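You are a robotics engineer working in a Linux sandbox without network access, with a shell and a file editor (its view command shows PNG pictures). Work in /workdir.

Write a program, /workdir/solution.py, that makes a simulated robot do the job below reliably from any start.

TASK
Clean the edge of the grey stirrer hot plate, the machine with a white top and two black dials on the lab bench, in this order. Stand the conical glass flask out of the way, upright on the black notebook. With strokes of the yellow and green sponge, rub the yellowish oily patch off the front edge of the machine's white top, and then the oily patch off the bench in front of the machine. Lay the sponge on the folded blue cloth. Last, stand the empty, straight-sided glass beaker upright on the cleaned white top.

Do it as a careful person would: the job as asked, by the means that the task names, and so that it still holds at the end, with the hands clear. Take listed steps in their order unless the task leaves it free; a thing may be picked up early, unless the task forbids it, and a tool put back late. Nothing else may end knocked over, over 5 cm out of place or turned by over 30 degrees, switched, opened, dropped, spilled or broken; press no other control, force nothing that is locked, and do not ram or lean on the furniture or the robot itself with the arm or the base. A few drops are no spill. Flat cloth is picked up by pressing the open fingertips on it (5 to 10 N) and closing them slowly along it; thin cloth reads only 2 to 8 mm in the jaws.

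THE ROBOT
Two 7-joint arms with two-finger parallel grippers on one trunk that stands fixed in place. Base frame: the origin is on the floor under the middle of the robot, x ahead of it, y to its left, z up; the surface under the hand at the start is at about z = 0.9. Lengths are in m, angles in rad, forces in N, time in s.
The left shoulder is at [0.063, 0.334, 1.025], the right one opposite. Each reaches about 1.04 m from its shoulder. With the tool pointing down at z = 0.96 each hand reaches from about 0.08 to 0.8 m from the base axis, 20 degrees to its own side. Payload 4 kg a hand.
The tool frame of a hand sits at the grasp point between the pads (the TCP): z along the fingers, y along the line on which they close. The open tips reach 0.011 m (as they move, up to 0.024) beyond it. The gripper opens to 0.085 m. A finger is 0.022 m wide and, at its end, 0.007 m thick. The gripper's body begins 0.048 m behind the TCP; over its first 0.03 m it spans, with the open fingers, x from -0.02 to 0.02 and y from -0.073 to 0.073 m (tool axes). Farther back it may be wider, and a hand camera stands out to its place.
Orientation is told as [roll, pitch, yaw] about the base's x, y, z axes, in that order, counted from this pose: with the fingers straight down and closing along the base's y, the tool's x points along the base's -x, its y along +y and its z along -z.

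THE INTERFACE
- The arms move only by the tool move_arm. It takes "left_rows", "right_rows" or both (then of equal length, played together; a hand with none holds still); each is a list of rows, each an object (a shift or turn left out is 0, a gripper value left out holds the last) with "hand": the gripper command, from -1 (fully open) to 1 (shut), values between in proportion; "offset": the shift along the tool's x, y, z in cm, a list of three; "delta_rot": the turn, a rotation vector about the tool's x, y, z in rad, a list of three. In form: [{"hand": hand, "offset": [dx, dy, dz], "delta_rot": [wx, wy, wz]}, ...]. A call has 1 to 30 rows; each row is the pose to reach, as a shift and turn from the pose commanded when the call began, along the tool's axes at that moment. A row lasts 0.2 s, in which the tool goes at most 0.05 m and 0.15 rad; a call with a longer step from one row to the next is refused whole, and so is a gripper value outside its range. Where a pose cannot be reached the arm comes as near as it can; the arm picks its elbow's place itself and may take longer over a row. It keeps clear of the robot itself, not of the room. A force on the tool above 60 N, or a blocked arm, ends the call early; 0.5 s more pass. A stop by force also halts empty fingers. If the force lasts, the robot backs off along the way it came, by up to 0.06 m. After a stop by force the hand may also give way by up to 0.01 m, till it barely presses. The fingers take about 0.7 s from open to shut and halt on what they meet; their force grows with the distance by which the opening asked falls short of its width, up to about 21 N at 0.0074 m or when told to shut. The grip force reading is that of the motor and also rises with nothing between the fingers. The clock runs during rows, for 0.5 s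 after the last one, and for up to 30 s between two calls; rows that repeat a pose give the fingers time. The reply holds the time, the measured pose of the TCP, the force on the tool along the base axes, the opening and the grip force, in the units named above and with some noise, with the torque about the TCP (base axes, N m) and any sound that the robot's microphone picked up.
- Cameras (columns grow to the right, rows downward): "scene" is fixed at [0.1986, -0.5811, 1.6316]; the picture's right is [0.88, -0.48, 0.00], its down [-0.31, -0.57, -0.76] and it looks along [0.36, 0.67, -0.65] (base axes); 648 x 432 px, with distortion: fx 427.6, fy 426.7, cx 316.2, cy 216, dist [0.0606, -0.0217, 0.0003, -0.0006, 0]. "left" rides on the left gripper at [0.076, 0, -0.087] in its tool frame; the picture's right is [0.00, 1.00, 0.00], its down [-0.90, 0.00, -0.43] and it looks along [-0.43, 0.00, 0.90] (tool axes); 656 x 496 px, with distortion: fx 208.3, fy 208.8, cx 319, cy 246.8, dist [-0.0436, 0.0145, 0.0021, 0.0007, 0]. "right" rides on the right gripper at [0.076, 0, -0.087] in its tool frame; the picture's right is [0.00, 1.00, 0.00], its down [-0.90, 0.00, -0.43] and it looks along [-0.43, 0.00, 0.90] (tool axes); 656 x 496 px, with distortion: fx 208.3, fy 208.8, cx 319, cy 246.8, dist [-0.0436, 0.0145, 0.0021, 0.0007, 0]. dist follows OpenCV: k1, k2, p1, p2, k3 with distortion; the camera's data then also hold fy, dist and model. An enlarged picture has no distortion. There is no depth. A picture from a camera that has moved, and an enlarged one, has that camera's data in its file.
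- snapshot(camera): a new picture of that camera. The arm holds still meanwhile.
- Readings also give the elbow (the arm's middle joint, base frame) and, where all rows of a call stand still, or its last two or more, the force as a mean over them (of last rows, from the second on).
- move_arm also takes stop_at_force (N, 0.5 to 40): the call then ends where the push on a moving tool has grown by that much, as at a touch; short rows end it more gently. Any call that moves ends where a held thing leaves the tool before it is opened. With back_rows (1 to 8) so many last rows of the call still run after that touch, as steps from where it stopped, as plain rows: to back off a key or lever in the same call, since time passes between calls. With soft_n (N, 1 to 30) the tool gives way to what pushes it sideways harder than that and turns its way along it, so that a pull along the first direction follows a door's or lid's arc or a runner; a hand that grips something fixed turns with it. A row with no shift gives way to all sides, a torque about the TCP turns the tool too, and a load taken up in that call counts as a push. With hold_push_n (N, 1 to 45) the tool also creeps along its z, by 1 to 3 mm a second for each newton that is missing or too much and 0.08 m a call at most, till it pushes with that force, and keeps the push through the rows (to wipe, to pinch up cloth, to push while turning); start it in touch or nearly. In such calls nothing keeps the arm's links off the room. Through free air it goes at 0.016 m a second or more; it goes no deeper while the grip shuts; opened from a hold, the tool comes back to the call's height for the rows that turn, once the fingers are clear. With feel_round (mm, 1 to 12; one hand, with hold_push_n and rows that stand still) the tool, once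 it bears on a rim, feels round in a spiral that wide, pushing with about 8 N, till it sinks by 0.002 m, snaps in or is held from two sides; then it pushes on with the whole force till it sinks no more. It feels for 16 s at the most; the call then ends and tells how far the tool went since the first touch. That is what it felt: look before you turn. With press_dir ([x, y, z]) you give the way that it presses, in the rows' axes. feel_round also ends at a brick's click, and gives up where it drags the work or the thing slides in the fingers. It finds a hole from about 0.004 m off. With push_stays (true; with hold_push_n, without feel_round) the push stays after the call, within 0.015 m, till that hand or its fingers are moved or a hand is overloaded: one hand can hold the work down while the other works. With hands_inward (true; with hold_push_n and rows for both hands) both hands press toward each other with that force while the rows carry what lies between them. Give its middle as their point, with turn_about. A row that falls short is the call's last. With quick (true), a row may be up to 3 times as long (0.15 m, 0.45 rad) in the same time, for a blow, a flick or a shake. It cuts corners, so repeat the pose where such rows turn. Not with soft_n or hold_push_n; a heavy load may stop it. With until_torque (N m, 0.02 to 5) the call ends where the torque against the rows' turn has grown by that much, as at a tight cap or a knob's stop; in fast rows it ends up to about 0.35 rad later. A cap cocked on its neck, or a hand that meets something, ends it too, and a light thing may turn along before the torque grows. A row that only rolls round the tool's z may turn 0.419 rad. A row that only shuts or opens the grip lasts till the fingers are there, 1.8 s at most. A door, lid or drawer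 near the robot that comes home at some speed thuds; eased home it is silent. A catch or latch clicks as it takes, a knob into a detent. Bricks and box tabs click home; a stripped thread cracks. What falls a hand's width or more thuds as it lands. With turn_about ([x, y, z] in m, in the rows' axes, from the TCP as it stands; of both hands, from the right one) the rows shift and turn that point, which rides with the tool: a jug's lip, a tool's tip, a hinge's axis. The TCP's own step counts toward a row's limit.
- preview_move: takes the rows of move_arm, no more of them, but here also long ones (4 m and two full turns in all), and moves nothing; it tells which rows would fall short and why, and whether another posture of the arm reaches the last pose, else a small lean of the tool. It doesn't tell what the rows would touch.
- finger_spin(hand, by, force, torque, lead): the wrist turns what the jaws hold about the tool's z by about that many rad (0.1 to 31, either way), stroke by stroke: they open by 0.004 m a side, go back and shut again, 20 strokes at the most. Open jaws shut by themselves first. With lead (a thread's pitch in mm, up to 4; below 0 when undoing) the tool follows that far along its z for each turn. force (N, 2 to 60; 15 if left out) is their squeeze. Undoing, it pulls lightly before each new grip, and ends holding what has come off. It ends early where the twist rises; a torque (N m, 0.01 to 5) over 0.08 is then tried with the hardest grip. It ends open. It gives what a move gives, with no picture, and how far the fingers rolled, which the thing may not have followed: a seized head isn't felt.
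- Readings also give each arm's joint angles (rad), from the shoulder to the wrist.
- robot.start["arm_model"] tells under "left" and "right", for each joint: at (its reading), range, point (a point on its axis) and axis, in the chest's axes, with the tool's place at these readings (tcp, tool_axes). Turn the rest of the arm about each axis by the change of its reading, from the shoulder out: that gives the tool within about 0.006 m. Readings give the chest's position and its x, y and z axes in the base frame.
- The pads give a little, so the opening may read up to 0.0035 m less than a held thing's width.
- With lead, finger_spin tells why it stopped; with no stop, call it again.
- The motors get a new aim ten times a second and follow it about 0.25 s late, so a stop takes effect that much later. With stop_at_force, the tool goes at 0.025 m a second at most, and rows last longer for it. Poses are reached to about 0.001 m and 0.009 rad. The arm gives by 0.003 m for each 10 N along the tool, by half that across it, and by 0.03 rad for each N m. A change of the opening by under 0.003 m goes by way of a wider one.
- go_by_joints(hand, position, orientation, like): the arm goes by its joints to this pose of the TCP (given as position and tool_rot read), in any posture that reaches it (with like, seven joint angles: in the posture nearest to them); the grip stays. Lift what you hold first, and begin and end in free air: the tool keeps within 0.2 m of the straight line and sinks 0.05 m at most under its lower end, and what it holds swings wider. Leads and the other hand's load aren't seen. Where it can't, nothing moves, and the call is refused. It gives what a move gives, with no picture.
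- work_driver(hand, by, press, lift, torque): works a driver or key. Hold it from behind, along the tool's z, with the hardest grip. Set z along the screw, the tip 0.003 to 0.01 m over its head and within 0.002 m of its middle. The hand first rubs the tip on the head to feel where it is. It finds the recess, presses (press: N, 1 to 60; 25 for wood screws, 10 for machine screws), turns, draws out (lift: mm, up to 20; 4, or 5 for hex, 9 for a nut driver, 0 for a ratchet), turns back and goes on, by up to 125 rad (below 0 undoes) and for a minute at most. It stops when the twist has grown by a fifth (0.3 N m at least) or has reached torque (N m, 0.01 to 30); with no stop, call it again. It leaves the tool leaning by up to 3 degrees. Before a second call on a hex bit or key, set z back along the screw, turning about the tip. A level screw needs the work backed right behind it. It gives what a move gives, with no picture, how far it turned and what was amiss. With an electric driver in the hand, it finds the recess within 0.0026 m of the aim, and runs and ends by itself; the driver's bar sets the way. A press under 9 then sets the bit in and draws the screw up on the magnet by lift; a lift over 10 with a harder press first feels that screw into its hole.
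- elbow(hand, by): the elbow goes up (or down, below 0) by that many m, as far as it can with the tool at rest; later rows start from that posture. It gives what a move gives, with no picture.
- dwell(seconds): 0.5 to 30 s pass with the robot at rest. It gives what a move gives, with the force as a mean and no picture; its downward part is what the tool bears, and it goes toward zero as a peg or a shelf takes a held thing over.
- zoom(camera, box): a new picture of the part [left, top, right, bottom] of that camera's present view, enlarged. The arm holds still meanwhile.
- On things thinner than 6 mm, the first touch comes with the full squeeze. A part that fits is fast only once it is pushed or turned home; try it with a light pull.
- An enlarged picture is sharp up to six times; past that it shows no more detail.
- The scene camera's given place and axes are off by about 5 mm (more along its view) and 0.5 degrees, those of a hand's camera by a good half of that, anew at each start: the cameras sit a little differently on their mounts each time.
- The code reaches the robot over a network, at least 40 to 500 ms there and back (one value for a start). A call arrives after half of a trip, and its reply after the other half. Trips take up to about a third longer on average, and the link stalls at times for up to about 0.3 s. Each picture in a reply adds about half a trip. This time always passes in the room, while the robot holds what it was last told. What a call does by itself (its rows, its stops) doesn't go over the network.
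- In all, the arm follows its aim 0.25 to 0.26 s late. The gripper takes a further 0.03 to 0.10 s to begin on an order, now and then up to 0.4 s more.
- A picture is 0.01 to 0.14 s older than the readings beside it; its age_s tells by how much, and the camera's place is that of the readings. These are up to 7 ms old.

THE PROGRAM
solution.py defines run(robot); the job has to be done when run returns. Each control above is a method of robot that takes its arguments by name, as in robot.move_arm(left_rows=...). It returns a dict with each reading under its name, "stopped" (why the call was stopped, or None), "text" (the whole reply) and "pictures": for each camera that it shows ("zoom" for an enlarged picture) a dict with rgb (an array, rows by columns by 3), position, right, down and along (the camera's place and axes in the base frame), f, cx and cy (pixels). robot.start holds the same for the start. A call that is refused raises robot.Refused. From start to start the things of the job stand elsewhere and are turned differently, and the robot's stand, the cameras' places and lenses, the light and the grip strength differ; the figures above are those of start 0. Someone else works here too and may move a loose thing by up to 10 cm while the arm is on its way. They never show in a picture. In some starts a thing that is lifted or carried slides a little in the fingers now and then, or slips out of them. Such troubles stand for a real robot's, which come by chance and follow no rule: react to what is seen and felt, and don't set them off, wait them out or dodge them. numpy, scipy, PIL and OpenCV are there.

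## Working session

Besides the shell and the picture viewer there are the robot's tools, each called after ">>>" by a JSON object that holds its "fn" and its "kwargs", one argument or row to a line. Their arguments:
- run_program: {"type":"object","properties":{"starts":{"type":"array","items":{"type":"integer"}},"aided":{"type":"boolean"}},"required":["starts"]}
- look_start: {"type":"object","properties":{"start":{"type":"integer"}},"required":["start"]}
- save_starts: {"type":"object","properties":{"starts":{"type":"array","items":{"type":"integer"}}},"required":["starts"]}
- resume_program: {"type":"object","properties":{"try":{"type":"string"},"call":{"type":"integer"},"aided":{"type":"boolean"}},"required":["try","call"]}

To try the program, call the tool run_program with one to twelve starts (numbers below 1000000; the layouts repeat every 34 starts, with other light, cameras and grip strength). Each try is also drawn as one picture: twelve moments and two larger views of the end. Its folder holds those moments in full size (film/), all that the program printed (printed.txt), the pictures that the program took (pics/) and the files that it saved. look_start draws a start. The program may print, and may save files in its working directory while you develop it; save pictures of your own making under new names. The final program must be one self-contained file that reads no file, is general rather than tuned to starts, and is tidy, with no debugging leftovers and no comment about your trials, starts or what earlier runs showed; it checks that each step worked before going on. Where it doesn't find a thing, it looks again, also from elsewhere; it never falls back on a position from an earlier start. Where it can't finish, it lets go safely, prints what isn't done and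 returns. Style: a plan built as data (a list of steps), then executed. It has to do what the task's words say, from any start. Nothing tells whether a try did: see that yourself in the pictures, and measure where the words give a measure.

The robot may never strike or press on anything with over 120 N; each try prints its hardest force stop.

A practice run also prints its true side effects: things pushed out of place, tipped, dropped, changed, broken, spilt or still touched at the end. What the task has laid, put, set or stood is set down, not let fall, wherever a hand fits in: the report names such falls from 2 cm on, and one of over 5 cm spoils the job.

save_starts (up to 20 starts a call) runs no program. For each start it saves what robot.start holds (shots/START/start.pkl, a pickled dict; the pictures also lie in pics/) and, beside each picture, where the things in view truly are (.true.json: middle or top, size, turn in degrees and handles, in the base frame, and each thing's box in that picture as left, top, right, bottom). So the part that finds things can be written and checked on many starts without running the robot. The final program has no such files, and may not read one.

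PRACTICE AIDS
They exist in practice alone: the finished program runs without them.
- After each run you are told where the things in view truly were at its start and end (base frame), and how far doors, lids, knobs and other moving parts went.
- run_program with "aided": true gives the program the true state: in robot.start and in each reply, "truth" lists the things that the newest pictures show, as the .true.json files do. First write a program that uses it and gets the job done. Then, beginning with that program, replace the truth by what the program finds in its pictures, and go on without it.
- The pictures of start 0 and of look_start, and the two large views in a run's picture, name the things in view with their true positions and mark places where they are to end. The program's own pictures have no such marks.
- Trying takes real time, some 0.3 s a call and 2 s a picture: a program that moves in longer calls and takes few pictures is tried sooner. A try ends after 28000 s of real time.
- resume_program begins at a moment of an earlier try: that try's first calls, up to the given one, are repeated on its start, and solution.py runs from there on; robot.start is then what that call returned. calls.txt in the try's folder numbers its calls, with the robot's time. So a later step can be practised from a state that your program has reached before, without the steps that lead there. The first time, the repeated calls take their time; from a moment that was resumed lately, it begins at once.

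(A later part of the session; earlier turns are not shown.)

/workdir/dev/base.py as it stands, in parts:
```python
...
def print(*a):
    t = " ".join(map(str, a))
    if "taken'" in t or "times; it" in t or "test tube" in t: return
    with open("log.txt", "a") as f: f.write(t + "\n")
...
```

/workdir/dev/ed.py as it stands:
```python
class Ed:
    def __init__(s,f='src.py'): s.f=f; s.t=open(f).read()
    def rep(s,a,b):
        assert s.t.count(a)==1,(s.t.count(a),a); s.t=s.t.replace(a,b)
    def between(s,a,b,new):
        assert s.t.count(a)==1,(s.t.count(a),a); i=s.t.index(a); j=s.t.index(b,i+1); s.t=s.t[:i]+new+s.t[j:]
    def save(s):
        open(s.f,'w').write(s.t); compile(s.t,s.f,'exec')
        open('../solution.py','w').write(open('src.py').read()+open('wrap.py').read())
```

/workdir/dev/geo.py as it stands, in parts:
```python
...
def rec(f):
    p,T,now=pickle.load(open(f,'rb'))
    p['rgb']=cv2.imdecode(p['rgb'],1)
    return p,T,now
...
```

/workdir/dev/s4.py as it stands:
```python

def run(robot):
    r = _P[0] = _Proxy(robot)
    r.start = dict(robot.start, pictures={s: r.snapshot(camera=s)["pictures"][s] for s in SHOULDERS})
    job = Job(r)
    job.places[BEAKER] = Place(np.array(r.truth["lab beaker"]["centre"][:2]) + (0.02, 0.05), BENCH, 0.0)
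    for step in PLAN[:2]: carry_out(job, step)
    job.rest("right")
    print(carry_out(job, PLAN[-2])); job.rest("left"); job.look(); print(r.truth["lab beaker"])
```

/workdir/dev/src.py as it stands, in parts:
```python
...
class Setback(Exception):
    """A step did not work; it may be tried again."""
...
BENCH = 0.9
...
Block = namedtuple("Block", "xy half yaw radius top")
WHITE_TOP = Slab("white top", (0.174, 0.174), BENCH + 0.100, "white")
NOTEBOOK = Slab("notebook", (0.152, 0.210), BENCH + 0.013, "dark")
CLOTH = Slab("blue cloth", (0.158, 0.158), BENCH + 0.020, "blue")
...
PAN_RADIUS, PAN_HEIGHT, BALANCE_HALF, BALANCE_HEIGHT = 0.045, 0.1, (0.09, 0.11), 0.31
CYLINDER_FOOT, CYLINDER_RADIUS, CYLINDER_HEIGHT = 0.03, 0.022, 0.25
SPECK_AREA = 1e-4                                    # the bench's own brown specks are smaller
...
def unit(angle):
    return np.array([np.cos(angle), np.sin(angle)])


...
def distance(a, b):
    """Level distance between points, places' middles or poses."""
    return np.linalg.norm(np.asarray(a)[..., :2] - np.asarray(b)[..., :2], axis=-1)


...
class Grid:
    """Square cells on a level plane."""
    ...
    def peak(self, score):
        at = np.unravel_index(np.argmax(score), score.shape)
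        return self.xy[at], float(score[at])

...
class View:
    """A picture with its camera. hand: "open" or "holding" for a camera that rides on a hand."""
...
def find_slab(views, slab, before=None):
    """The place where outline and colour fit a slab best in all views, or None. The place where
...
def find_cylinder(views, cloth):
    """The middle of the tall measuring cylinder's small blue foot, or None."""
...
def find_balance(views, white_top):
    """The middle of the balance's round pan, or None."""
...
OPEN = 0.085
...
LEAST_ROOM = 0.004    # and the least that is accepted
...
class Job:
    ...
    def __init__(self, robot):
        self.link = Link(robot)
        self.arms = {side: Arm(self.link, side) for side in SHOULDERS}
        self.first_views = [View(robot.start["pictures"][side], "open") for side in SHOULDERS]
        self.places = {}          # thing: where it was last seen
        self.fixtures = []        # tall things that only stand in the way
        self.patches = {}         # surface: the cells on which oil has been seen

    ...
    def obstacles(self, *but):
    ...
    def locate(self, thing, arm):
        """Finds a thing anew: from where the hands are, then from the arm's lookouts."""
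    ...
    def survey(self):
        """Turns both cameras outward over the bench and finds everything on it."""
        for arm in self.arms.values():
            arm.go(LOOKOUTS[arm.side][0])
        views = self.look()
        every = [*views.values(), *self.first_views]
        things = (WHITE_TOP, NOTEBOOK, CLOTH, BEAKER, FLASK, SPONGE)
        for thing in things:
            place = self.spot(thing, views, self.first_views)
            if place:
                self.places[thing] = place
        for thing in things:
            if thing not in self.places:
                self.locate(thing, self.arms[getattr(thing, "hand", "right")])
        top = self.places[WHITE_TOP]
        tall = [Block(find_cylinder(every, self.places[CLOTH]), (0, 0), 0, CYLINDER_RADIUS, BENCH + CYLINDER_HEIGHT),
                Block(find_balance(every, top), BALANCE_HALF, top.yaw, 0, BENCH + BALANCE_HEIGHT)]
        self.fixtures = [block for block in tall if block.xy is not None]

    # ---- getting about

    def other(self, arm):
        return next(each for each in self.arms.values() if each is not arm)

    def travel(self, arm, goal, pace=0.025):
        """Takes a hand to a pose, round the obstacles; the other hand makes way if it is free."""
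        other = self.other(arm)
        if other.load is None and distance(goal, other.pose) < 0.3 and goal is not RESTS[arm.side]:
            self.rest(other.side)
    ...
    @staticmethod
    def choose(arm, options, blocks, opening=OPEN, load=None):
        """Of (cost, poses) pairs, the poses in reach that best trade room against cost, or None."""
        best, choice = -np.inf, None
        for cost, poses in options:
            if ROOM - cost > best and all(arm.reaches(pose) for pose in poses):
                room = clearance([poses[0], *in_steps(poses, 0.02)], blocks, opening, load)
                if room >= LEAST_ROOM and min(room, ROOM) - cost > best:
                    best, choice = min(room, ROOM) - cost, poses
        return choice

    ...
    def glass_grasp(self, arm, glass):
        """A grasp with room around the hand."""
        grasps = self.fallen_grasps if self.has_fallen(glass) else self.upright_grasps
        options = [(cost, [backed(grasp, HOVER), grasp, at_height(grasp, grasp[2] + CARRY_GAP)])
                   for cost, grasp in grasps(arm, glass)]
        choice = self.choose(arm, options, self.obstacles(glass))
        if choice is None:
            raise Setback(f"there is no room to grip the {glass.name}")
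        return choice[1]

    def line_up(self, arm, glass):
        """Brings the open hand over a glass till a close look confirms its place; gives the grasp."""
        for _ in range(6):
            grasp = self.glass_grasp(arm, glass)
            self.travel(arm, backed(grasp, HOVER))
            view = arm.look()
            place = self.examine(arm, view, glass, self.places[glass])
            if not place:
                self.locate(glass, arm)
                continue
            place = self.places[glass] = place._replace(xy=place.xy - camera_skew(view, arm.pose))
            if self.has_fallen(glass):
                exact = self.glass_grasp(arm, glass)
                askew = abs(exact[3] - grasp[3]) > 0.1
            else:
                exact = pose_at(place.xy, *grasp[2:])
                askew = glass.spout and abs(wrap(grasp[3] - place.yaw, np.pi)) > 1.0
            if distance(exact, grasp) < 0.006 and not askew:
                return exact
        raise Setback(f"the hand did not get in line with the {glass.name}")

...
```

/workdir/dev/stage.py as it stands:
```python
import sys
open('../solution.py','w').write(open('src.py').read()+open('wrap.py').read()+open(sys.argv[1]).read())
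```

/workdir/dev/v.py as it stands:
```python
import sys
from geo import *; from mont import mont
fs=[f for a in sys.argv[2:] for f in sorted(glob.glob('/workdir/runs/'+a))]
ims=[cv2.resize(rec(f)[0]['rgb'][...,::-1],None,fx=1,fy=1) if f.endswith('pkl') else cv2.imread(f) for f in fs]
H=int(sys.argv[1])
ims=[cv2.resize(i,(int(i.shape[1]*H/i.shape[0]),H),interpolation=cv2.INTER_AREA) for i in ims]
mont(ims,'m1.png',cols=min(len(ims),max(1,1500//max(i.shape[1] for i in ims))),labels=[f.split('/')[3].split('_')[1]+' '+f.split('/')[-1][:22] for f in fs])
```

```bash
cd /workdir/dev; sed -n '/STEP stand the beaker/,$p' ../runs/024_start53/log.txt | grep -v "fit_lying\|camera_skew\|measure_glass.*None" | sed 's/ el .* q/ q/' | cut -c1-170 | tail -24
cat > e13.py <<'E'
from ed import *
e=Ed()
e.rep('''CYLINDER_FOOT, CYL''','''KEYS_HALF, KEYS_SHIFT, KEYS_HEIGHT = (0.035, 0.105), 0.125, 0.06     # the balance's keypad
CYLINDER_FOOT, CYL''')
e.between('''        top = self.places[WHITE_TOP]
        tall =''','''
    # ---- getting about''','''        self.fixtures = list(self.find_fixtures(every))

    def find_fixtures(self, views):
        """Yields the blocks of the things that only stand in the way."""
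        top = self.places[WHITE_TOP]
        foot, pan = find_cylinder(views, self.places[CLOTH]), find_balance(views, top)
        if foot is not None:
            yield Block(foot, (0, 0), 0, CYLINDER_RADIUS, BENCH + CYLINDER_HEIGHT)
        if pan is not None:
            yield Block(pan, BALANCE_HALF, top.yaw, 0, BENCH + BALANCE_HEIGHT)
            yield Block(pan - KEYS_SHIFT * unit(top.yaw), KEYS_HALF, top.yaw, 0, BENCH + KEYS_HEIGHT)
''')
e.rep('''        self.fixtures = []        # tall things that only stand in the way''','''        self.fixtures = []        # blocks of things that only stand in the way''')
e.rep('''    def choose(arm, options, blocks, opening=OPEN, load=None):''','''    def choose(arm, options, blocks, opening=OPEN, load=None, least=LEAST_ROOM):''')
e.rep('room >= LEAST_ROOM and','room >= least and')
e.rep('''        """A grasp with room around the hand."""''','''        """The roomiest grasp; one that may graze will do, since the fingers feel their way in."""''')
e.rep('''        choice = self.choose(arm, options, self.obstacles(glass))
        if choice is None:
            raise Setback(f"there is no room to grip''','''        choice = self.choose(arm, options, self.obstacles(glass), least=-2 * LEAST_ROOM)
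        if choice is None:
            raise Setback(f"there is no room to grip''')
e.rep('''gives the grasp."""
        for _ in range(6):''','''gives the grasp."""
        self.locate(glass, arm)
        for _ in range(6):''')
e.save()
E
python3 e13.py; python3 stage.py s4.py
```

```text
  87 196.4 l stand_glass J [0.3396, 0.124, 1.0919] [0.002, -0.141, 0.92] F [0.3, 0.3, 0.0] w 0.0696 33.6 q [0.6, 0.1, -0.2, 1.6, 0.2, 1.4, 1.4]  
      * lab beaker [0.344, 0.138, 1.078] 59 115.0
  88 198.1 l stand_glass J [0.3388, 0.1213, 1.0918] [-0.002, 0.12, 1.297] F [0.1, 0.1, -0.4] w 0.0696 34.2 q [0.4, 0.1, -0.1, 1.7, -0.1, 1.4, 1.3]  
      * lab beaker [0.338, 0.132, 1.074] 44 127.0
  89 199.7 l stand_glass J [0.3391, 0.1185, 1.0917] [0.002, 0.381, 1.667] F [-0.8, 0.5, -0.6] w 0.0696 33.8 q [0.3, -0.1, -0.0, 1.8, -0.4, 1.2, 1.2]  
      * lab beaker [0.433, 0.127, 1.071] 29 143.0
  90 201.6 l stand_glass J [0.4363, 0.1191, 1.0917] [0.002, 0.646, 2.037] F [-0.2, -0.1, -1.5] w 0.0696 33.3 q [0.2, -0.0, 0.1, 1.9, -0.7, 0.9, 1.3]  
      * lab beaker [0.531, 0.12, 1.069] 14 162.0
  91 204.5 l stand_glass J [0.5331, 0.118, 1.0913] [-0.002, 0.904, 2.403] F [-0.3, -0.7, -1.0] w 0.0696 33.8 q [-0.5, 0.1, -0.7, 2.0, -1.1, 0.4, 1.4]  
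      * lab beaker [0.633, 0.116, 1.071] 1 -177.0
  92 208.0 l stand_glass 6 [0.6297, 0.1172, 1.0937] [0.005, 1.175, 2.786] F [-0.2, 0.2, -1.1] w 0.0696 33.3 q [0.4, 0.2, 0.1, 2.1, -3.0, 0.4, 3.0]  
    > 93 find_slab [.] white top (0.6300 0.1180 z1.000 yaw0) => (0.8700 -0.0900 z1.000 yaw-3) score 0.22
    > 94 find_slab [.] white top (0.6300 0.1180 z1.000 yaw0) => (0.6260 0.1140 z1.000 yaw0) score 0.61
      * lab beaker [0.633, 0.118, 1.048] 1 -177.0
  95 211.9 l touch_down 16 [0.6301, 0.119, 1.0705] [0.005, 1.173, 2.784] F [0.3, -0.2, -0.3] w 0.0696 33.8 q [0.7, 0.3, 0.4, 2.2, -2.9, 0.5, 2.8] stopped in row 11 (left 
  96 213.5 l release 3 [0.6301, 0.1191, 1.0705] [0.005, 1.173, 2.786] F [0.4, 0.6, 0.3] w 0.0775 0.0 q [0.7, 0.3, 0.4, 2.2, -2.9, 0.5, 2.8]  
  97 215.0 l release 3 [0.6301, 0.1191, 1.0705] [0.005, 1.173, 2.786] F [-0.1, 0.5, -0.1] w 0.0854 0.1 q [0.7, 0.3, 0.4, 2.2, -2.9, 0.5, 2.8]  
  98 217.2 l release 7 [0.5603, 0.1439, 1.1024] [0.005, 1.173, 2.784] F [-0.1, -0.3, 0.6] w 0.0854 0.0 q [1.2, 0.1, 0.9, 2.3, -2.9, 0.4, 2.9]  
    > 100 measure_glass beaker (0.6300 0.1180 z1.000 yaw212) => (0.6340 0.1188 z1.000 yaw3) score 0.78
  101 222.6 l rest 8 [0.56, 0.1432, 1.2581] [-0.016, 1.173, 2.765] F [-1.0, 0.7, 0.3] w 0.0854 0.1 q [2.2, 0.4, 2.3, 1.9, -1.3, 0.6, 1.2]  
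  102 230.8 l rest J [0.4954, 0.1953, 1.259] [0.002, 0.967, 2.87] F [0.0, 0.5, 0.3] w 0.0854 0.1 q [-0.4, -0.3, -0.5, 1.8, -0.5, 0.7, 0.4]  
  103 233.1 l rest J [0.4299, 0.2468, 1.26] [0.002, 0.759, 2.96] F [-0.3, 1.0, 0.1] w 0.0854 0.1 q [0.1, -0.3, -0.1, 1.7, -0.0, 1.0, 0.0]  
  104 235.0 l rest J [0.3645, 0.2986, 1.2603] [-0.001, 0.557, 3.047] F [-0.2, 0.4, 0.6] w 0.0854 0.1 q [0.1, -0.4, 0.0, 1.6, 0.0, 1.4, -0.0]  
  105 236.8 l rest J [0.3002, 0.35, 1.2601] [0.0, 0.351, -3.142] F [-0.4, -0.2, -0.8] w 0.0854 0.1 q [-0.1, -0.4, 0.0, 1.5, -0.0, 1.7, 0.1]  
```

>>> {"fn": "resume_program", "kwargs": {
  "try": "019_start54",
  "call": 35,
  "aided": true
}}

```text
start 54: the program ran to its end; ended at 128 s after 64 calls; force stops 0; side effects: beaker tipped; picture: runs/025_start54/film.png
truly, at the start (base frame, m): conical flask middle [0.551, 0.156, 1.072], turned -171.0 degrees; notebook middle [0.42, -0.21, 0.906], turned 90.0 degrees; sponge middle [0.299, -0.014, 0.916]; folded cleaning cloth middle [0.666, -0.055, 0.91], turned 96.0 degrees; lab beaker middle [0.347, 0.26, 0.947], turned 157.0 degrees; plate top [0.578, 0.17, 1.0], turned -90.0 degrees; stirrer plate heat dial middle [0.421, 0.215, 0.95], turned to 270.0 degrees (shut 270.0, open 0.0); lab balance side door middle [0.518, 0.339, 1.091], slid to 0.0 (shut 0.0, open 0.108); stirrer plate stir dial middle [0.421, 0.125, 0.95], turned to 0.0 degrees (shut 0.0, open 180.0); lab balance tare button middle [0.373, 0.378, 0.951], slid to -0.0 (shut 0.0, open 0.002); stirrer plate middle [0.562, 0.17, 0.95], turned -90.0 degrees; measuring cylinder middle [0.618, -0.22, 1.025], turned -90.0 degrees; stirring rod middle [0.268, -0.25, 0.903], turned -87.0 degrees; balance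 pan middle [0.518, 0.44, 0.993], turned 90.0 degrees; lab balance middle [0.493, 0.44, 1.055], turned -90.0 degrees
truly, at the end (base frame, m): conical flask middle [0.423, -0.199, 0.985], turned 163.0 degrees; notebook middle [0.42, -0.21, 0.906], turned 90.0 degrees; sponge middle [0.299, -0.014, 0.916]; folded cleaning cloth middle [0.666, -0.055, 0.91], turned 96.0 degrees; lab beaker middle [0.361, 0.21, 0.935], turned 162.0 degrees; plate top [0.578, 0.17, 1.0], turned -90.0 degrees; lab balance side door middle [0.518, 0.339, 1.091], slid to 0.0 (shut 0.0, open 0.108); lab balance tare button middle [0.373, 0.378, 0.951], slid to -0.0 (shut 0.0, open 0.002); balance pan middle [0.518, 0.44, 0.993], turned 90.0 degrees; stirrer plate heat dial middle [0.421, 0.215, 0.95], turned to 270.0 degrees (shut 270.0, open 0.0); lab balance middle [0.493, 0.44, 1.055], turned -90.0 degrees; measuring cylinder middle [0.618, -0.22, 1.025], turned -90.0 degrees; stirring rod middle [0.268, -0.25, 0.903], turned -87.0 degrees; stirrer plate stir dial middle [0.421, 0.125, 0.95], turned to 0.0 degrees (shut 0.0, open 180.0); test tube rack middle [0.428, -0.44, 0.937], turned -90.0 degrees; test tube middle [0.817, -0.201, 1.299], turned 158.0 degrees
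truly, parts that move: stirrer plate heat dial turns from 270 (shut) to 0 (open) degrees: 270 at the start, 270 to 270 on the way, 270 at the end; lab balance side door slides from 0 (shut) to 108 (open) mm: 0 at the start, 0 to 0 on the way, 0 at the end; stirrer plate stir dial turns from 0 (shut) to 180 (open) degrees: 0 at the start, 0 to 0 on the way, 0 at the end; lab balance tare button slides from 0 (shut) to 2 (open) mm: -0 at the start, -0 to -0 on the way, -0 at the end; top lab bench drawer slides from 0 (shut) to 525 (open) mm: 0 at the start, 0 to 0 on the way, 0 at the end; right lab bench gas tap turns from 0 (shut) to 88 (open) degrees: 0 at the start, 0 to 0 on the way, 0 at the end
Could not stand the beaker on the white top: there is no room to grip the beaker.
Could not stand the beaker on the white top: there is no room to grip the beaker.
Could not stand the beaker on the white top: there is no room to grip the beaker.
Could not stand the beaker on the white top: there is no room to grip the beaker.
Could not stand the beaker on the white top: there is no room to grip the beaker.
False
{'name': 'lab beaker', 'centre': [0.361, 0.21, 0.935], 'size': [0.075, 0.071, 0.095], 'yaw': 162.0, 'tilt': 89, 'foot_top_z': [0.892, 0.977]}
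```

>>> {"fn": "resume_program", "kwargs": {
  "try": "019_start50",
  "call": 34,
  "aided": true
}}

```text
start 50: the program ran to its end; ended at 208 s after 85 calls; force stops 0; side effects: none; picture: runs/026_start50/film.png
truly, at the start (base frame, m): conical flask middle [0.561, 0.051, 1.072], turned 123.0 degrees; notebook middle [0.42, -0.31, 0.906], turned 90.0 degrees; sponge middle [0.299, -0.067, 0.916]; folded cleaning cloth middle [0.64, -0.16, 0.91], turned 90.0 degrees; lab beaker middle [0.29, 0.246, 0.947], turned 90.0 degrees; plate top [0.578, 0.07, 1.0], turned -90.0 degrees; lab balance side door middle [0.518, 0.239, 1.091], slid to 0.0 (shut 0.0, open 0.108); stirrer plate heat dial middle [0.421, 0.115, 0.95], turned to 270.0 degrees (shut 270.0, open 0.0); lab balance tare button middle [0.373, 0.278, 0.951], slid to -0.0 (shut 0.0, open 0.002); stirrer plate stir dial middle [0.421, 0.025, 0.95], turned to 0.0 degrees (shut 0.0, open 180.0); balance pan middle [0.518, 0.34, 0.993], turned 90.0 degrees; lab balance middle [0.493, 0.34, 1.055], turned -90.0 degrees; stirrer plate middle [0.563, 0.07, 0.95], turned -90.0 degrees; stirring rod middle [0.268, -0.35, 0.903], turned -87.0 degrees; measuring cylinder middle [0.618, -0.32, 1.025], turned -90.0 degrees
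truly, at the end (base frame, m): conical flask middle [0.423, -0.298, 0.985], turned 90.0 degrees; notebook middle [0.42, -0.31, 0.906], turned 90.0 degrees; sponge middle [0.299, -0.067, 0.916]; folded cleaning cloth middle [0.64, -0.16, 0.91], turned 90.0 degrees; lab beaker middle [0.575, 0.073, 1.047], turned 135.0 degrees; plate top [0.578, 0.07, 1.0], turned -90.0 degrees; lab balance side door middle [0.518, 0.239, 1.091], slid to 0.0 (shut 0.0, open 0.108); lab balance tare button middle [0.373, 0.278, 0.951], slid to -0.0 (shut 0.0, open 0.002); balance pan middle [0.518, 0.34, 0.993], turned 90.0 degrees; lab balance middle [0.493, 0.34, 1.055], turned -90.0 degrees; measuring cylinder middle [0.618, -0.32, 1.025], turned -90.0 degrees; stirrer plate stir dial middle [0.421, 0.025, 0.95], turned to 0.0 degrees (shut 0.0, open 180.0); stirrer plate heat dial middle [0.421, 0.115, 0.95], turned to 270.0 degrees (shut 270.0, open 0.0); stirring rod middle [0.268, -0.35, 0.903], turned -87.0 degrees; test tube middle [0.817, -0.271, 1.299], turned 158.0 degrees; test tube middle [0.817, -0.301, 1.299], turned 158.0 degrees
truly, parts that move: lab balance side door slides from 0 (shut) to 108 (open) mm: 0 at the start, 0 to 0 on the way, 0 at the end; stirrer plate heat dial turns from 270 (shut) to 0 (open) degrees: 270 at the start, 270 to 270 on the way, 270 at the end; lab balance tare button slides from 0 (shut) to 2 (open) mm: -0 at the start, -0 to -0 on the way, -0 at the end; stirrer plate stir dial turns from 0 (shut) to 180 (open) degrees: 0 at the start, 0 to 0 on the way, 0 at the end; right lab bench gas tap turns from 0 (shut) to 88 (open) degrees: 0 at the start, 0 to 0 on the way, 0 at the end; left lab bench gas tap turns from 0 (shut) to 88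 (open) degrees: 0 at the start, 0 to 0 on the way, 0 at the end
True
{'name': 'lab beaker', 'centre': [0.575, 0.073, 1.047], 'size': [0.075, 0.071, 0.095], 'yaw': 135.0, 'tilt': 0, 'foot_top_z': [1.0, 1.095]}
```

>>> {"fn": "resume_program", "kwargs": {
  "try": "009_start4",
  "call": 260,
  "aided": true
}}

```text
start 4: the program ran to its end; ended at 1375 s after 750 calls; force stops 0; side effects: none; picture: runs/027_start4/film.png
truly, at the start (base frame, m): conical flask middle [0.597, 0.121, 1.072], turned -146.0 degrees; notebook middle [0.47, -0.26, 0.906], turned 90.0 degrees; sponge middle [0.441, -0.068, 0.916]; folded cleaning cloth middle [0.69, -0.11, 0.91], turned 90.0 degrees; lab beaker middle [0.342, 0.202, 0.947], turned -172.0 degrees; plate top [0.628, 0.12, 1.0], turned -90.0 degrees; stirrer plate heat dial middle [0.471, 0.165, 0.95], turned to 270.0 degrees (shut 270.0, open 0.0); lab balance side door middle [0.568, 0.289, 1.091], slid to 0.0 (shut 0.0, open 0.108); stirrer plate stir dial middle [0.471, 0.075, 0.95], turned to 0.0 degrees (shut 0.0, open 180.0); lab balance tare button middle [0.423, 0.328, 0.951], slid to -0.0 (shut 0.0, open 0.002); stirring rod middle [0.318, -0.3, 0.903], turned -87.0 degrees; stirrer plate middle [0.613, 0.12, 0.95], turned -90.0 degrees; balance pan middle [0.568, 0.39, 0.993], turned 90.0 degrees; lab balance middle [0.543, 0.39, 1.055], turned -90.0 degrees; measuring cylinder middle [0.668, -0.27, 1.025], turned -90.0 degrees
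truly, at the end (base frame, m): conical flask middle [0.476, -0.247, 0.985], turned 178.0 degrees; notebook middle [0.47, -0.26, 0.906], turned 90.0 degrees; sponge middle [0.442, -0.067, 0.916]; folded cleaning cloth middle [0.69, -0.11, 0.91], turned 90.0 degrees; lab beaker middle [0.623, 0.12, 1.047], turned 48.0 degrees; plate top [0.628, 0.12, 1.0], turned -90.0 degrees; lab balance side door middle [0.568, 0.289, 1.091], slid to 0.0 (shut 0.0, open 0.108); lab balance tare button middle [0.423, 0.328, 0.951], slid to -0.0 (shut 0.0, open 0.002); balance pan middle [0.568, 0.39, 0.993], turned 90.0 degrees; stirring rod middle [0.318, -0.3, 0.903], turned -87.0 degrees; lab balance middle [0.543, 0.39, 1.055], turned -90.0 degrees; stirrer plate heat dial middle [0.471, 0.165, 0.95], turned to 270.0 degrees (shut 270.0, open 0.0); measuring cylinder middle [0.668, -0.27, 1.025], turned -90.0 degrees; stirrer plate stir dial middle [0.471, 0.075, 0.95], turned to 0.0 degrees (shut 0.0, open 180.0)
truly, parts that move: stirrer plate heat dial turns from 270 (shut) to 0 (open) degrees: 270 at the start, 270 to 270 on the way, 270 at the end; lab balance side door slides from 0 (shut) to 108 (open) mm: 0 at the start, 0 to 0 on the way, 0 at the end; stirrer plate stir dial turns from 0 (shut) to 180 (open) degrees: 0 at the start, 0 to 0 on the way, 0 at the end; lab balance tare button slides from 0 (shut) to 2 (open) mm: -0 at the start, -0 to -0 on the way, -0 at the end; top lab bench drawer slides from 0 (shut) to 525 (open) mm: 0 at the start, 0 to 0 on the way, 0 at the end; socket switch turns from -7 (shut) to 7 (open) degrees: -7 at the start, -7 to -7 on the way, -7 at the end; second socket switch turns from -7 (shut) to 7 (open) degrees: 7 at the start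, 7 to 7 on the way, 7 at the end; right lab bench gas tap turns from 0 (shut) to 88 (open) degrees: 0 at the start, 0 to 0 on the way, 0 at the end
Could not stand the flask on the notebook: there is no room over the notebook.
Could not stand the flask on the notebook: there is no room over the notebook.
Could not stand the flask on the notebook: there is no room over the notebook.
Could not stand the flask on the notebook: there is no room over the notebook.
Could not stand the flask on the notebook: there is no room over the notebook.
Could not stand the beaker on the white top: the hand did not get in line with the beaker.
Could not stand the beaker on the white top: the hand did not get in line with the beaker.
Could not stand the beaker on the white top: the hand did not get in line with the beaker.
Could not stand the beaker on the white top: the hand did not get in line with the beaker.
True
{'name': 'lab beaker', 'centre': [0.623, 0.12, 1.047], 'size': [0.075, 0.071, 0.095], 'yaw': 48.0, 'tilt': 0, 'foot_top_z': [1.0, 1.095]}
```

```bash
cd /workdir/runs; f=027_start4/log.txt; sed '/SETBACK/q' $f | grep " > " | grep -v "fit_lying\|camera_skew\|measure_glass.*None\|rim_sag" | cut -c1-170; echo; sed -n '/STEP stand the beaker/,$p' $f | grep " > " | grep -v "camera_skew\|measure_glass.*None" | cut -c1-150 | head -32
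```

```text
    > 6 find_slab [., ., ., .] white top None => (0.6220 0.1220 z1.000 yaw0) score 0.79
    > 6 find_slab [., ., ., .] notebook None => (0.8780 0.0660 z0.913 yaw0) score 0.54
    > 6 find_slab [., ., ., .] blue cloth None => (0.6780 -0.1060 z0.920 yaw0) score 0.65
    > 12 measure_lying beaker (0.3040 0.2930 z0.900 yaw97) => None score 0.78
    > 13 measure_lying beaker (0.2640 0.3850 z0.900 yaw89) => (0.2654 0.3827 z0.900 yaw271) score 0.61
    > 14 measure_glass flask (0.4775 -0.2525 z0.900 yaw0) => (0.4743 -0.2541 z0.900 yaw0) score 0.58
    > 14 find_sponge 0.9000 => (0.4399 -0.0657 z0.900 yaw5) 
    > 14 find_cylinder [., ., ., .] (0.6780 -0.1060 z0.920 yaw0) => [0.661, -0.258] score 0.58
    > 14 find_balance [., ., ., .] (0.6220 0.1220 z1.000 yaw0) => [0.5645, 0.3895] score 0.64
    > 17 measure_glass flask (0.4743 -0.2541 z0.900 yaw0) => (0.4743 -0.2541 z0.900 yaw0) score 0.58
    > choose glass_grasp [[0.4268, -0.2633, 1.0887, 0.1919, 0.65], [0.4743, -0.2541, 1.025, 0.1919, 0.65], [0.4743, -0.2541, 1.05, 0.1919, 0.65]] room 0.1386
    > 22 measure_glass flask (0.4743 -0.2541 z0.900 yaw0) => (0.4743 -0.2493 z0.900 yaw0) score 0.58
    > choose glass_stand None None

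    > 103 fit_lying beaker <11> => [0.5969, (0.2654 0.3827 z0.900 yaw271)] score 0.60
    > 103 fit_lying beaker <11> => [0.6060, (0.2654 0.3827 z0.900 yaw270)] score 0.61
    > 103 fit_lying beaker <11> => [0.5724, (0.2647 0.3827 z0.900 yaw451)] score 0.57
    > 103 measure_lying beaker (0.2654 0.3827 z0.900 yaw271) => None score 0.57
    > 107 fit_lying beaker <25> <10667 cells> => [0.4874, (0.3014 0.2907 z0.900 yaw97)] score 0.49
    > 108 fit_lying beaker <11> => [0.6257, (0.3014 0.2907 z0.900 yaw93)] score 0.63
    > 108 fit_lying beaker <11> => [0.7609, (0.3021 0.2921 z0.900 yaw95)] score 0.76
    > 108 fit_lying beaker <11> => [0.7917, (0.3014 0.2942 z0.900 yaw275)] score 0.79
    > 108 measure_lying beaker (0.3014 0.2907 z0.900 yaw97) => None score 0.79
    > 108 fit_lying beaker <25> <10354 cells> => [0.4622, (0.2654 0.3827 z0.900 yaw89)] score 0.46
    > 109 fit_lying beaker <11> => [0.5449, (0.2654 0.3827 z0.900 yaw93)] score 0.54
    > 109 fit_lying beaker <11> => [0.5718, (0.2647 0.3834 z0.900 yaw91)] score 0.57
    > 109 fit_lying beaker <11> => [0.6051, (0.2654 0.3827 z0.900 yaw270)] score 0.61
    > 109 measure_lying beaker (0.2654 0.3827 z0.900 yaw89) => None score 0.61
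    > 112 fit_lying beaker <11> => [0.5956, (0.2654 0.3827 z0.900 yaw271)] score 0.60
    > 112 fit_lying beaker <11> => [0.6070, (0.2654 0.3827 z0.900 yaw270)] score 0.61
    > 112 fit_lying beaker <11> => [0.5737, (0.2647 0.3827 z0.900 yaw451)] score 0.57
    > 112 measure_lying beaker (0.2654 0.3827 z0.900 yaw271) => None score 0.57
    > 116 fit_lying beaker <25> <10667 cells> => [0.4858, (0.3014 0.2907 z0.900 yaw97)] score 0.49
    > 117 fit_lying beaker <11> => [0.6239, (0.3014 0.2907 z0.900 yaw93)] score 0.62
    > 117 fit_lying beaker <11> => [0.7604, (0.3021 0.2921 z0.900 yaw95)] score 0.76
    > 117 fit_lying beaker <11> => [0.7914, (0.3014 0.2942 z0.900 yaw275)] score 0.79
    > 117 measure_lying beaker (0.3014 0.2907 z0.900 yaw97) => None score 0.79
    > 117 fit_lying beaker <25> <10354 cells> => [0.4645, (0.2654 0.3827 z0.900 yaw89)] score 0.46
    > 118 fit_lying beaker <11> => [0.5465, (0.2654 0.3827 z0.900 yaw93)] score 0.55
    > 118 fit_lying beaker <11> => [0.5734, (0.2647 0.3827 z0.900 yaw91)] score 0.57
    > 118 fit_lying beaker <11> => [0.6069, (0.2654 0.3827 z0.900 yaw270)] score 0.61
    > 118 measure_lying beaker (0.2654 0.3827 z0.900 yaw89) => None score 0.61
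    > 124 fit_lying beaker <11> => [0.1790, (0.2864 0.3737 z0.900 yaw285)] score 0.18
    > 124 fit_lying beaker <11> => [0.1804, (0.2857 0.3793 z0.900 yaw282)] score 0.18
    > 124 fit_lying beaker <11> => [0.2414, (0.2843 0.3751 z0.900 yaw467)] score 0.24
    > 124 measure_lying beaker (0.2654 0.3827 z0.900 yaw271) => None score 0.24
```

```bash
cd /workdir/dev; cat > n1.py <<'E'
from geo import *; from src import *; import src as S, os, sys
from multiprocessing import Pool
def surveys():
    seen={}
    for d in sorted(glob.glob('../runs/0*_start*')):
        fs=sorted(glob.glob(d+'/x_00[34]_survey_*t.pkl'))+sorted(glob.glob(d+'/x_000_start_[lr]*.pkl'))
        if len(fs)==4 and d[8:11]>='011': seen[int(d.split('start')[1])]=fs
    seen[-4]=sorted(glob.glob('../runs/027_start4/x_00[1-6]*t.pkl'))[::-1]
    return sorted(seen.items())
def scoremap(views,slab):
    maps=[]; pk=Grid.peak
    def p(self,s): maps.append(s); p.g=self; return pk(self,s)
    Grid.peak=p; find_slab(views,slab); Grid.peak=pk
    return p.g,np.max(maps,0)
def one(a):
    s,fs=a; R=[rec(f) for f in fs]; V=[View(r[0],'open') for r in R]; T=R[1][1]; out=[]
    for slab,name in ((NOTEBOOK,'notebook'),(CLOTH,'folded cleaning cloth'),(WHITE_TOP,'stirrer plate')):
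        g,m=scoremap(V,slab); d=distance(g.xy,T[name]['centre']); xy,f=g.peak(m*(d>0.06))
        out.append('%.2f/%.2f %s'%(m[d<0.03].max(),f,(xy-T[name]['centre'][:2]).round(2) if distance(xy,T[name]['centre'])<0.1 else xy.round(2)))
    return f'{s} '+' | '.join(out)
if __name__=='__main__':
    with Pool(2) as P: print('\n'.join(P.map(one,surveys())))
E
time python3 n1.py; python3 v.py 370 '027_start4/x_00[56]*t.pkl'
```

```text
multiprocessing.pool.RemoteTraceback: 
"""
Traceback (most recent call last):
  File "/workdir/dev/n1.py", line 18, in one
    g,m=scoremap(V,slab); d=distance(g.xy,T[name]['centre']); xy,f=g.peak(m*(d>0.06))
                                          ~^^^^^^
KeyError: 'stirrer plate'
"""

The above exception was the direct cause of the following exception:

Traceback (most recent call last):
  File "/workdir/dev/n1.py", line 22, in <module>
    with Pool(2) as P: print('\n'.join(P.map(one,surveys())))
                                       ~~~~~^^^^^^^^^^^^^^^
KeyError: 'stirrer plate'

real	0m31.608s
user	0m54.643s
sys	0m0.856s
```

View /workdir/dev/m1.png

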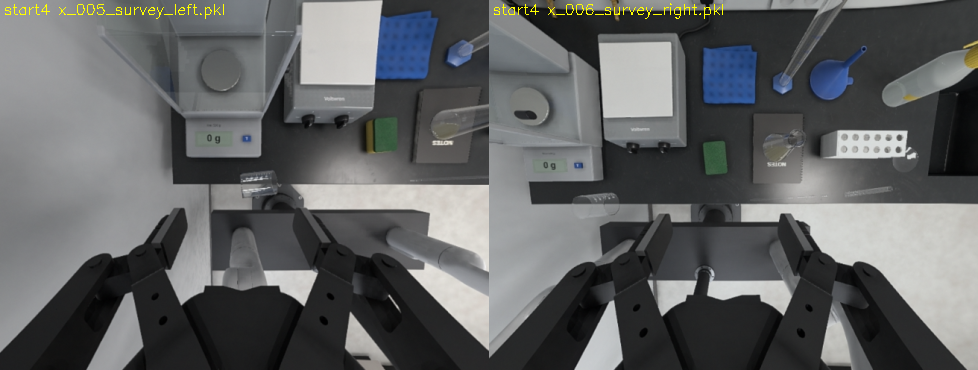

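```bash
cd /workdir/dev; sed -i "s/T=R\[1\]\[1\]; out=\[\]/T={k:v for r in R for k,v in r[1].items()}; out=[]; T['stirrer plate']={'centre':np.add(T['stirrer plate stir dial']['centre'],(0.157,0.045,0))}/" n1.py; time python3 n1.py
```

```text
-4 0.52/0.54 [0.88 0.07] | 0.65/0.16 [0.06 0.  ] | 0.79/0.47 [-0.06  0.  ]
1 0.67/0.37 [-0.04  0.04] | 0.56/0.17 [-0.02  0.06] | 0.61/0.43 [-0.06  0.  ]
4 0.71/0.43 [0.44 0.39] | 0.63/0.15 [ 0.71 -0.39] | 0.68/0.41 [-0.06  0.  ]
5 0.68/0.58 [ 0.89 -0.07] | 0.68/0.18 [-0.06  0.  ] | 0.74/0.44 [-0.06  0.  ]
6 0.66/0.42 [ 0.73 -0.31] | 0.57/0.17 [-0.01  0.06] | 0.73/0.46 [-0.06  0.  ]
7 0.70/0.40 [0.39 0.4 ] | 0.65/0.16 [-0.01  0.06] | 0.71/0.48 [-0.06 -0.  ]
8 0.69/0.38 [0.06 0.  ] | 0.65/0.16 [-0.03  0.06] | 0.72/0.52 [-0.06  0.  ]
9 0.67/0.40 [0.4  0.45] | 0.62/0.16 [ 0.64 -0.35] | 0.71/0.40 [-0.06  0.  ]
10 0.70/0.39 [ 0.   -0.06] | 0.55/0.14 [-0.07 -0.  ] | 0.73/0.48 [-0.06  0.  ]
11 0.71/0.44 [0.43 0.21] | 0.63/0.25 [ 0.06 -0.  ] | 0.71/0.51 [-0.06  0.  ]
12 0.67/0.43 [0.45 0.35] | 0.57/0.16 [ 0.71 -0.43] | 0.63/0.44 [-0.06  0.  ]
13 0.68/0.40 [ 0.01 -0.06] | 0.55/0.15 [-0.02  0.06] | 0.67/0.45 [-0.06 -0.  ]
14 0.68/0.42 [0.44 0.4 ] | 0.63/0.16 [ 0.69 -0.39] | 0.66/0.51 [-0.06  0.  ]
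15 0.67/0.41 [0.38 0.16] | 0.61/0.18 [-0.01  0.06] | 0.68/0.49 [-0.06  0.01]
16 0.63/0.42 [0.33 0.09] | 0.58/0.13 [-0.02  0.06] | 0.73/0.46 [-0.06 -0.  ]
17 0.65/0.43 [0.45 0.39] | 0.64/0.18 [ 0.68 -0.38] | 0.65/0.41 [-0.06 -0.  ]
18 0.70/0.34 [ 0.59 -0.27] | 0.64/0.18 [-0.07  0.  ] | 0.79/0.50 [-0.06  0.  ]
19 0.66/0.43 [0.6  0.43] | 0.56/0.18 [-0.03  0.06] | 0.61/0.45 [-0.06  0.  ]
20 0.68/0.40 [ 0.47 -0.05] | 0.64/0.17 [0.06 0.  ] | 0.74/0.44 [-0.06  0.  ]
21 0.70/0.47 [0.45 0.45] | 0.68/0.16 [-0.02  0.06] | 0.64/0.44 [-0.06  0.  ]
22 0.67/0.47 [0.5 0.4] | 0.50/0.20 [-0.05  0.03] | 0.68/0.47 [-0.06  0.  ]
23 0.69/0.50 [0.49 0.45] | 0.54/0.19 [ 0.05 -0.03] | 0.68/0.45 [-0.06  0.  ]
34 0.68/0.45 [0.38 0.19] | 0.64/0.16 [ 0.69 -0.33] | 0.72/0.48 [-0.06  0.  ]
35 0.65/0.39 [-0.04  0.04] | 0.56/0.16 [-0.02  0.06] | 0.59/0.45 [-0.06  0.  ]
36 0.74/0.41 [0.55 0.43] | 0.51/0.14 [ 0.64 -0.39] | 0.77/0.47 [-0.06 -0.  ]
37 0.71/0.42 [0.38 0.21] | 0.62/0.19 [ 0.69 -0.34] | 0.77/0.49 [-0.06  0.  ]
38 0.70/0.43 [ 0.49 -0.1 ] | 0.63/0.17 [ 0.71 -0.38] | 0.68/0.48 [-0.06  0.  ]
39 0.65/0.39 [0.39 0.45] | 0.67/0.16 [-0.07  0.01] | 0.76/0.47 [-0.06  0.  ]
40 0.64/0.47 [ 0.74 -0.31] | 0.56/0.17 [-0.02  0.06] | 0.78/0.46 [-0.06 -0.01]
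41 0.63/0.36 [ 0.63 -0.27] | 0.60/0.15 [-0.01  0.06] | 0.73/0.46 [-0.06 -0.  ]
42 0.64/0.40 [0.65 0.49] | 0.55/0.22 [0.07 0.01] | 0.68/0.49 [-0.06  0.  ]
43 0.62/0.38 [0.55 0.49] | 0.58/0.16 [ 0.64 -0.35] | 0.70/0.42 [-0.06  0.  ]
44 0.65/0.37 [0.56 0.38] | 0.51/0.14 [-0.06  0.  ] | 0.70/0.45 [-0.06 -0.  ]
45 0.69/0.43 [0.5  0.45] | 0.58/0.20 [ 0.06 -0.01] | 0.71/0.48 [-0.06  0.  ]
46 0.63/0.38 [ 0.69 -0.32] | 0.56/0.16 [-0.02  0.06] | 0.65/0.52 [-0.06  0.  ]
47 0.71/0.37 [0.61 0.31] | 0.56/0.16 [-0.02  0.06] | 0.63/0.45 [-0.06 -0.  ]
48 0.67/0.41 [-0.03  0.05] | 0.60/0.17 [-0.01  0.06] | 0.64/0.45 [-0.06  0.01]
49 0.70/0.45 [0.44 0.39] | 0.62/0.17 [-0.08  0.01] | 0.68/0.44 [-0.06 -0.  ]
50 0.64/0.42 [0.33 0.09] | 0.57/0.16 [-0.02  0.06] | 0.72/0.50 [-0.06  0.  ]
51 0.67/0.39 [0.45 0.4 ] | 0.64/0.16 [-0.06  0.  ] | 0.64/0.42 [-0.06  0.  ]
52 0.69/0.34 [0.33 0.14] | 0.62/0.17 [-0.07  0.  ] | 0.70/0.50 [-0.06  0.  ]
53 0.67/0.40 [0.44 0.39] | 0.59/0.17 [-0.06 -0.01] | 0.69/0.51 [-0.06 -0.  ]
54 0.66/0.41 [ 0.46 -0.05] | 0.55/0.16 [-0.06  0.  ] | 0.75/0.44 [-0.06  0.  ]
real	0m32.716s
user	0m57.741s
sys	0m0.593s
```

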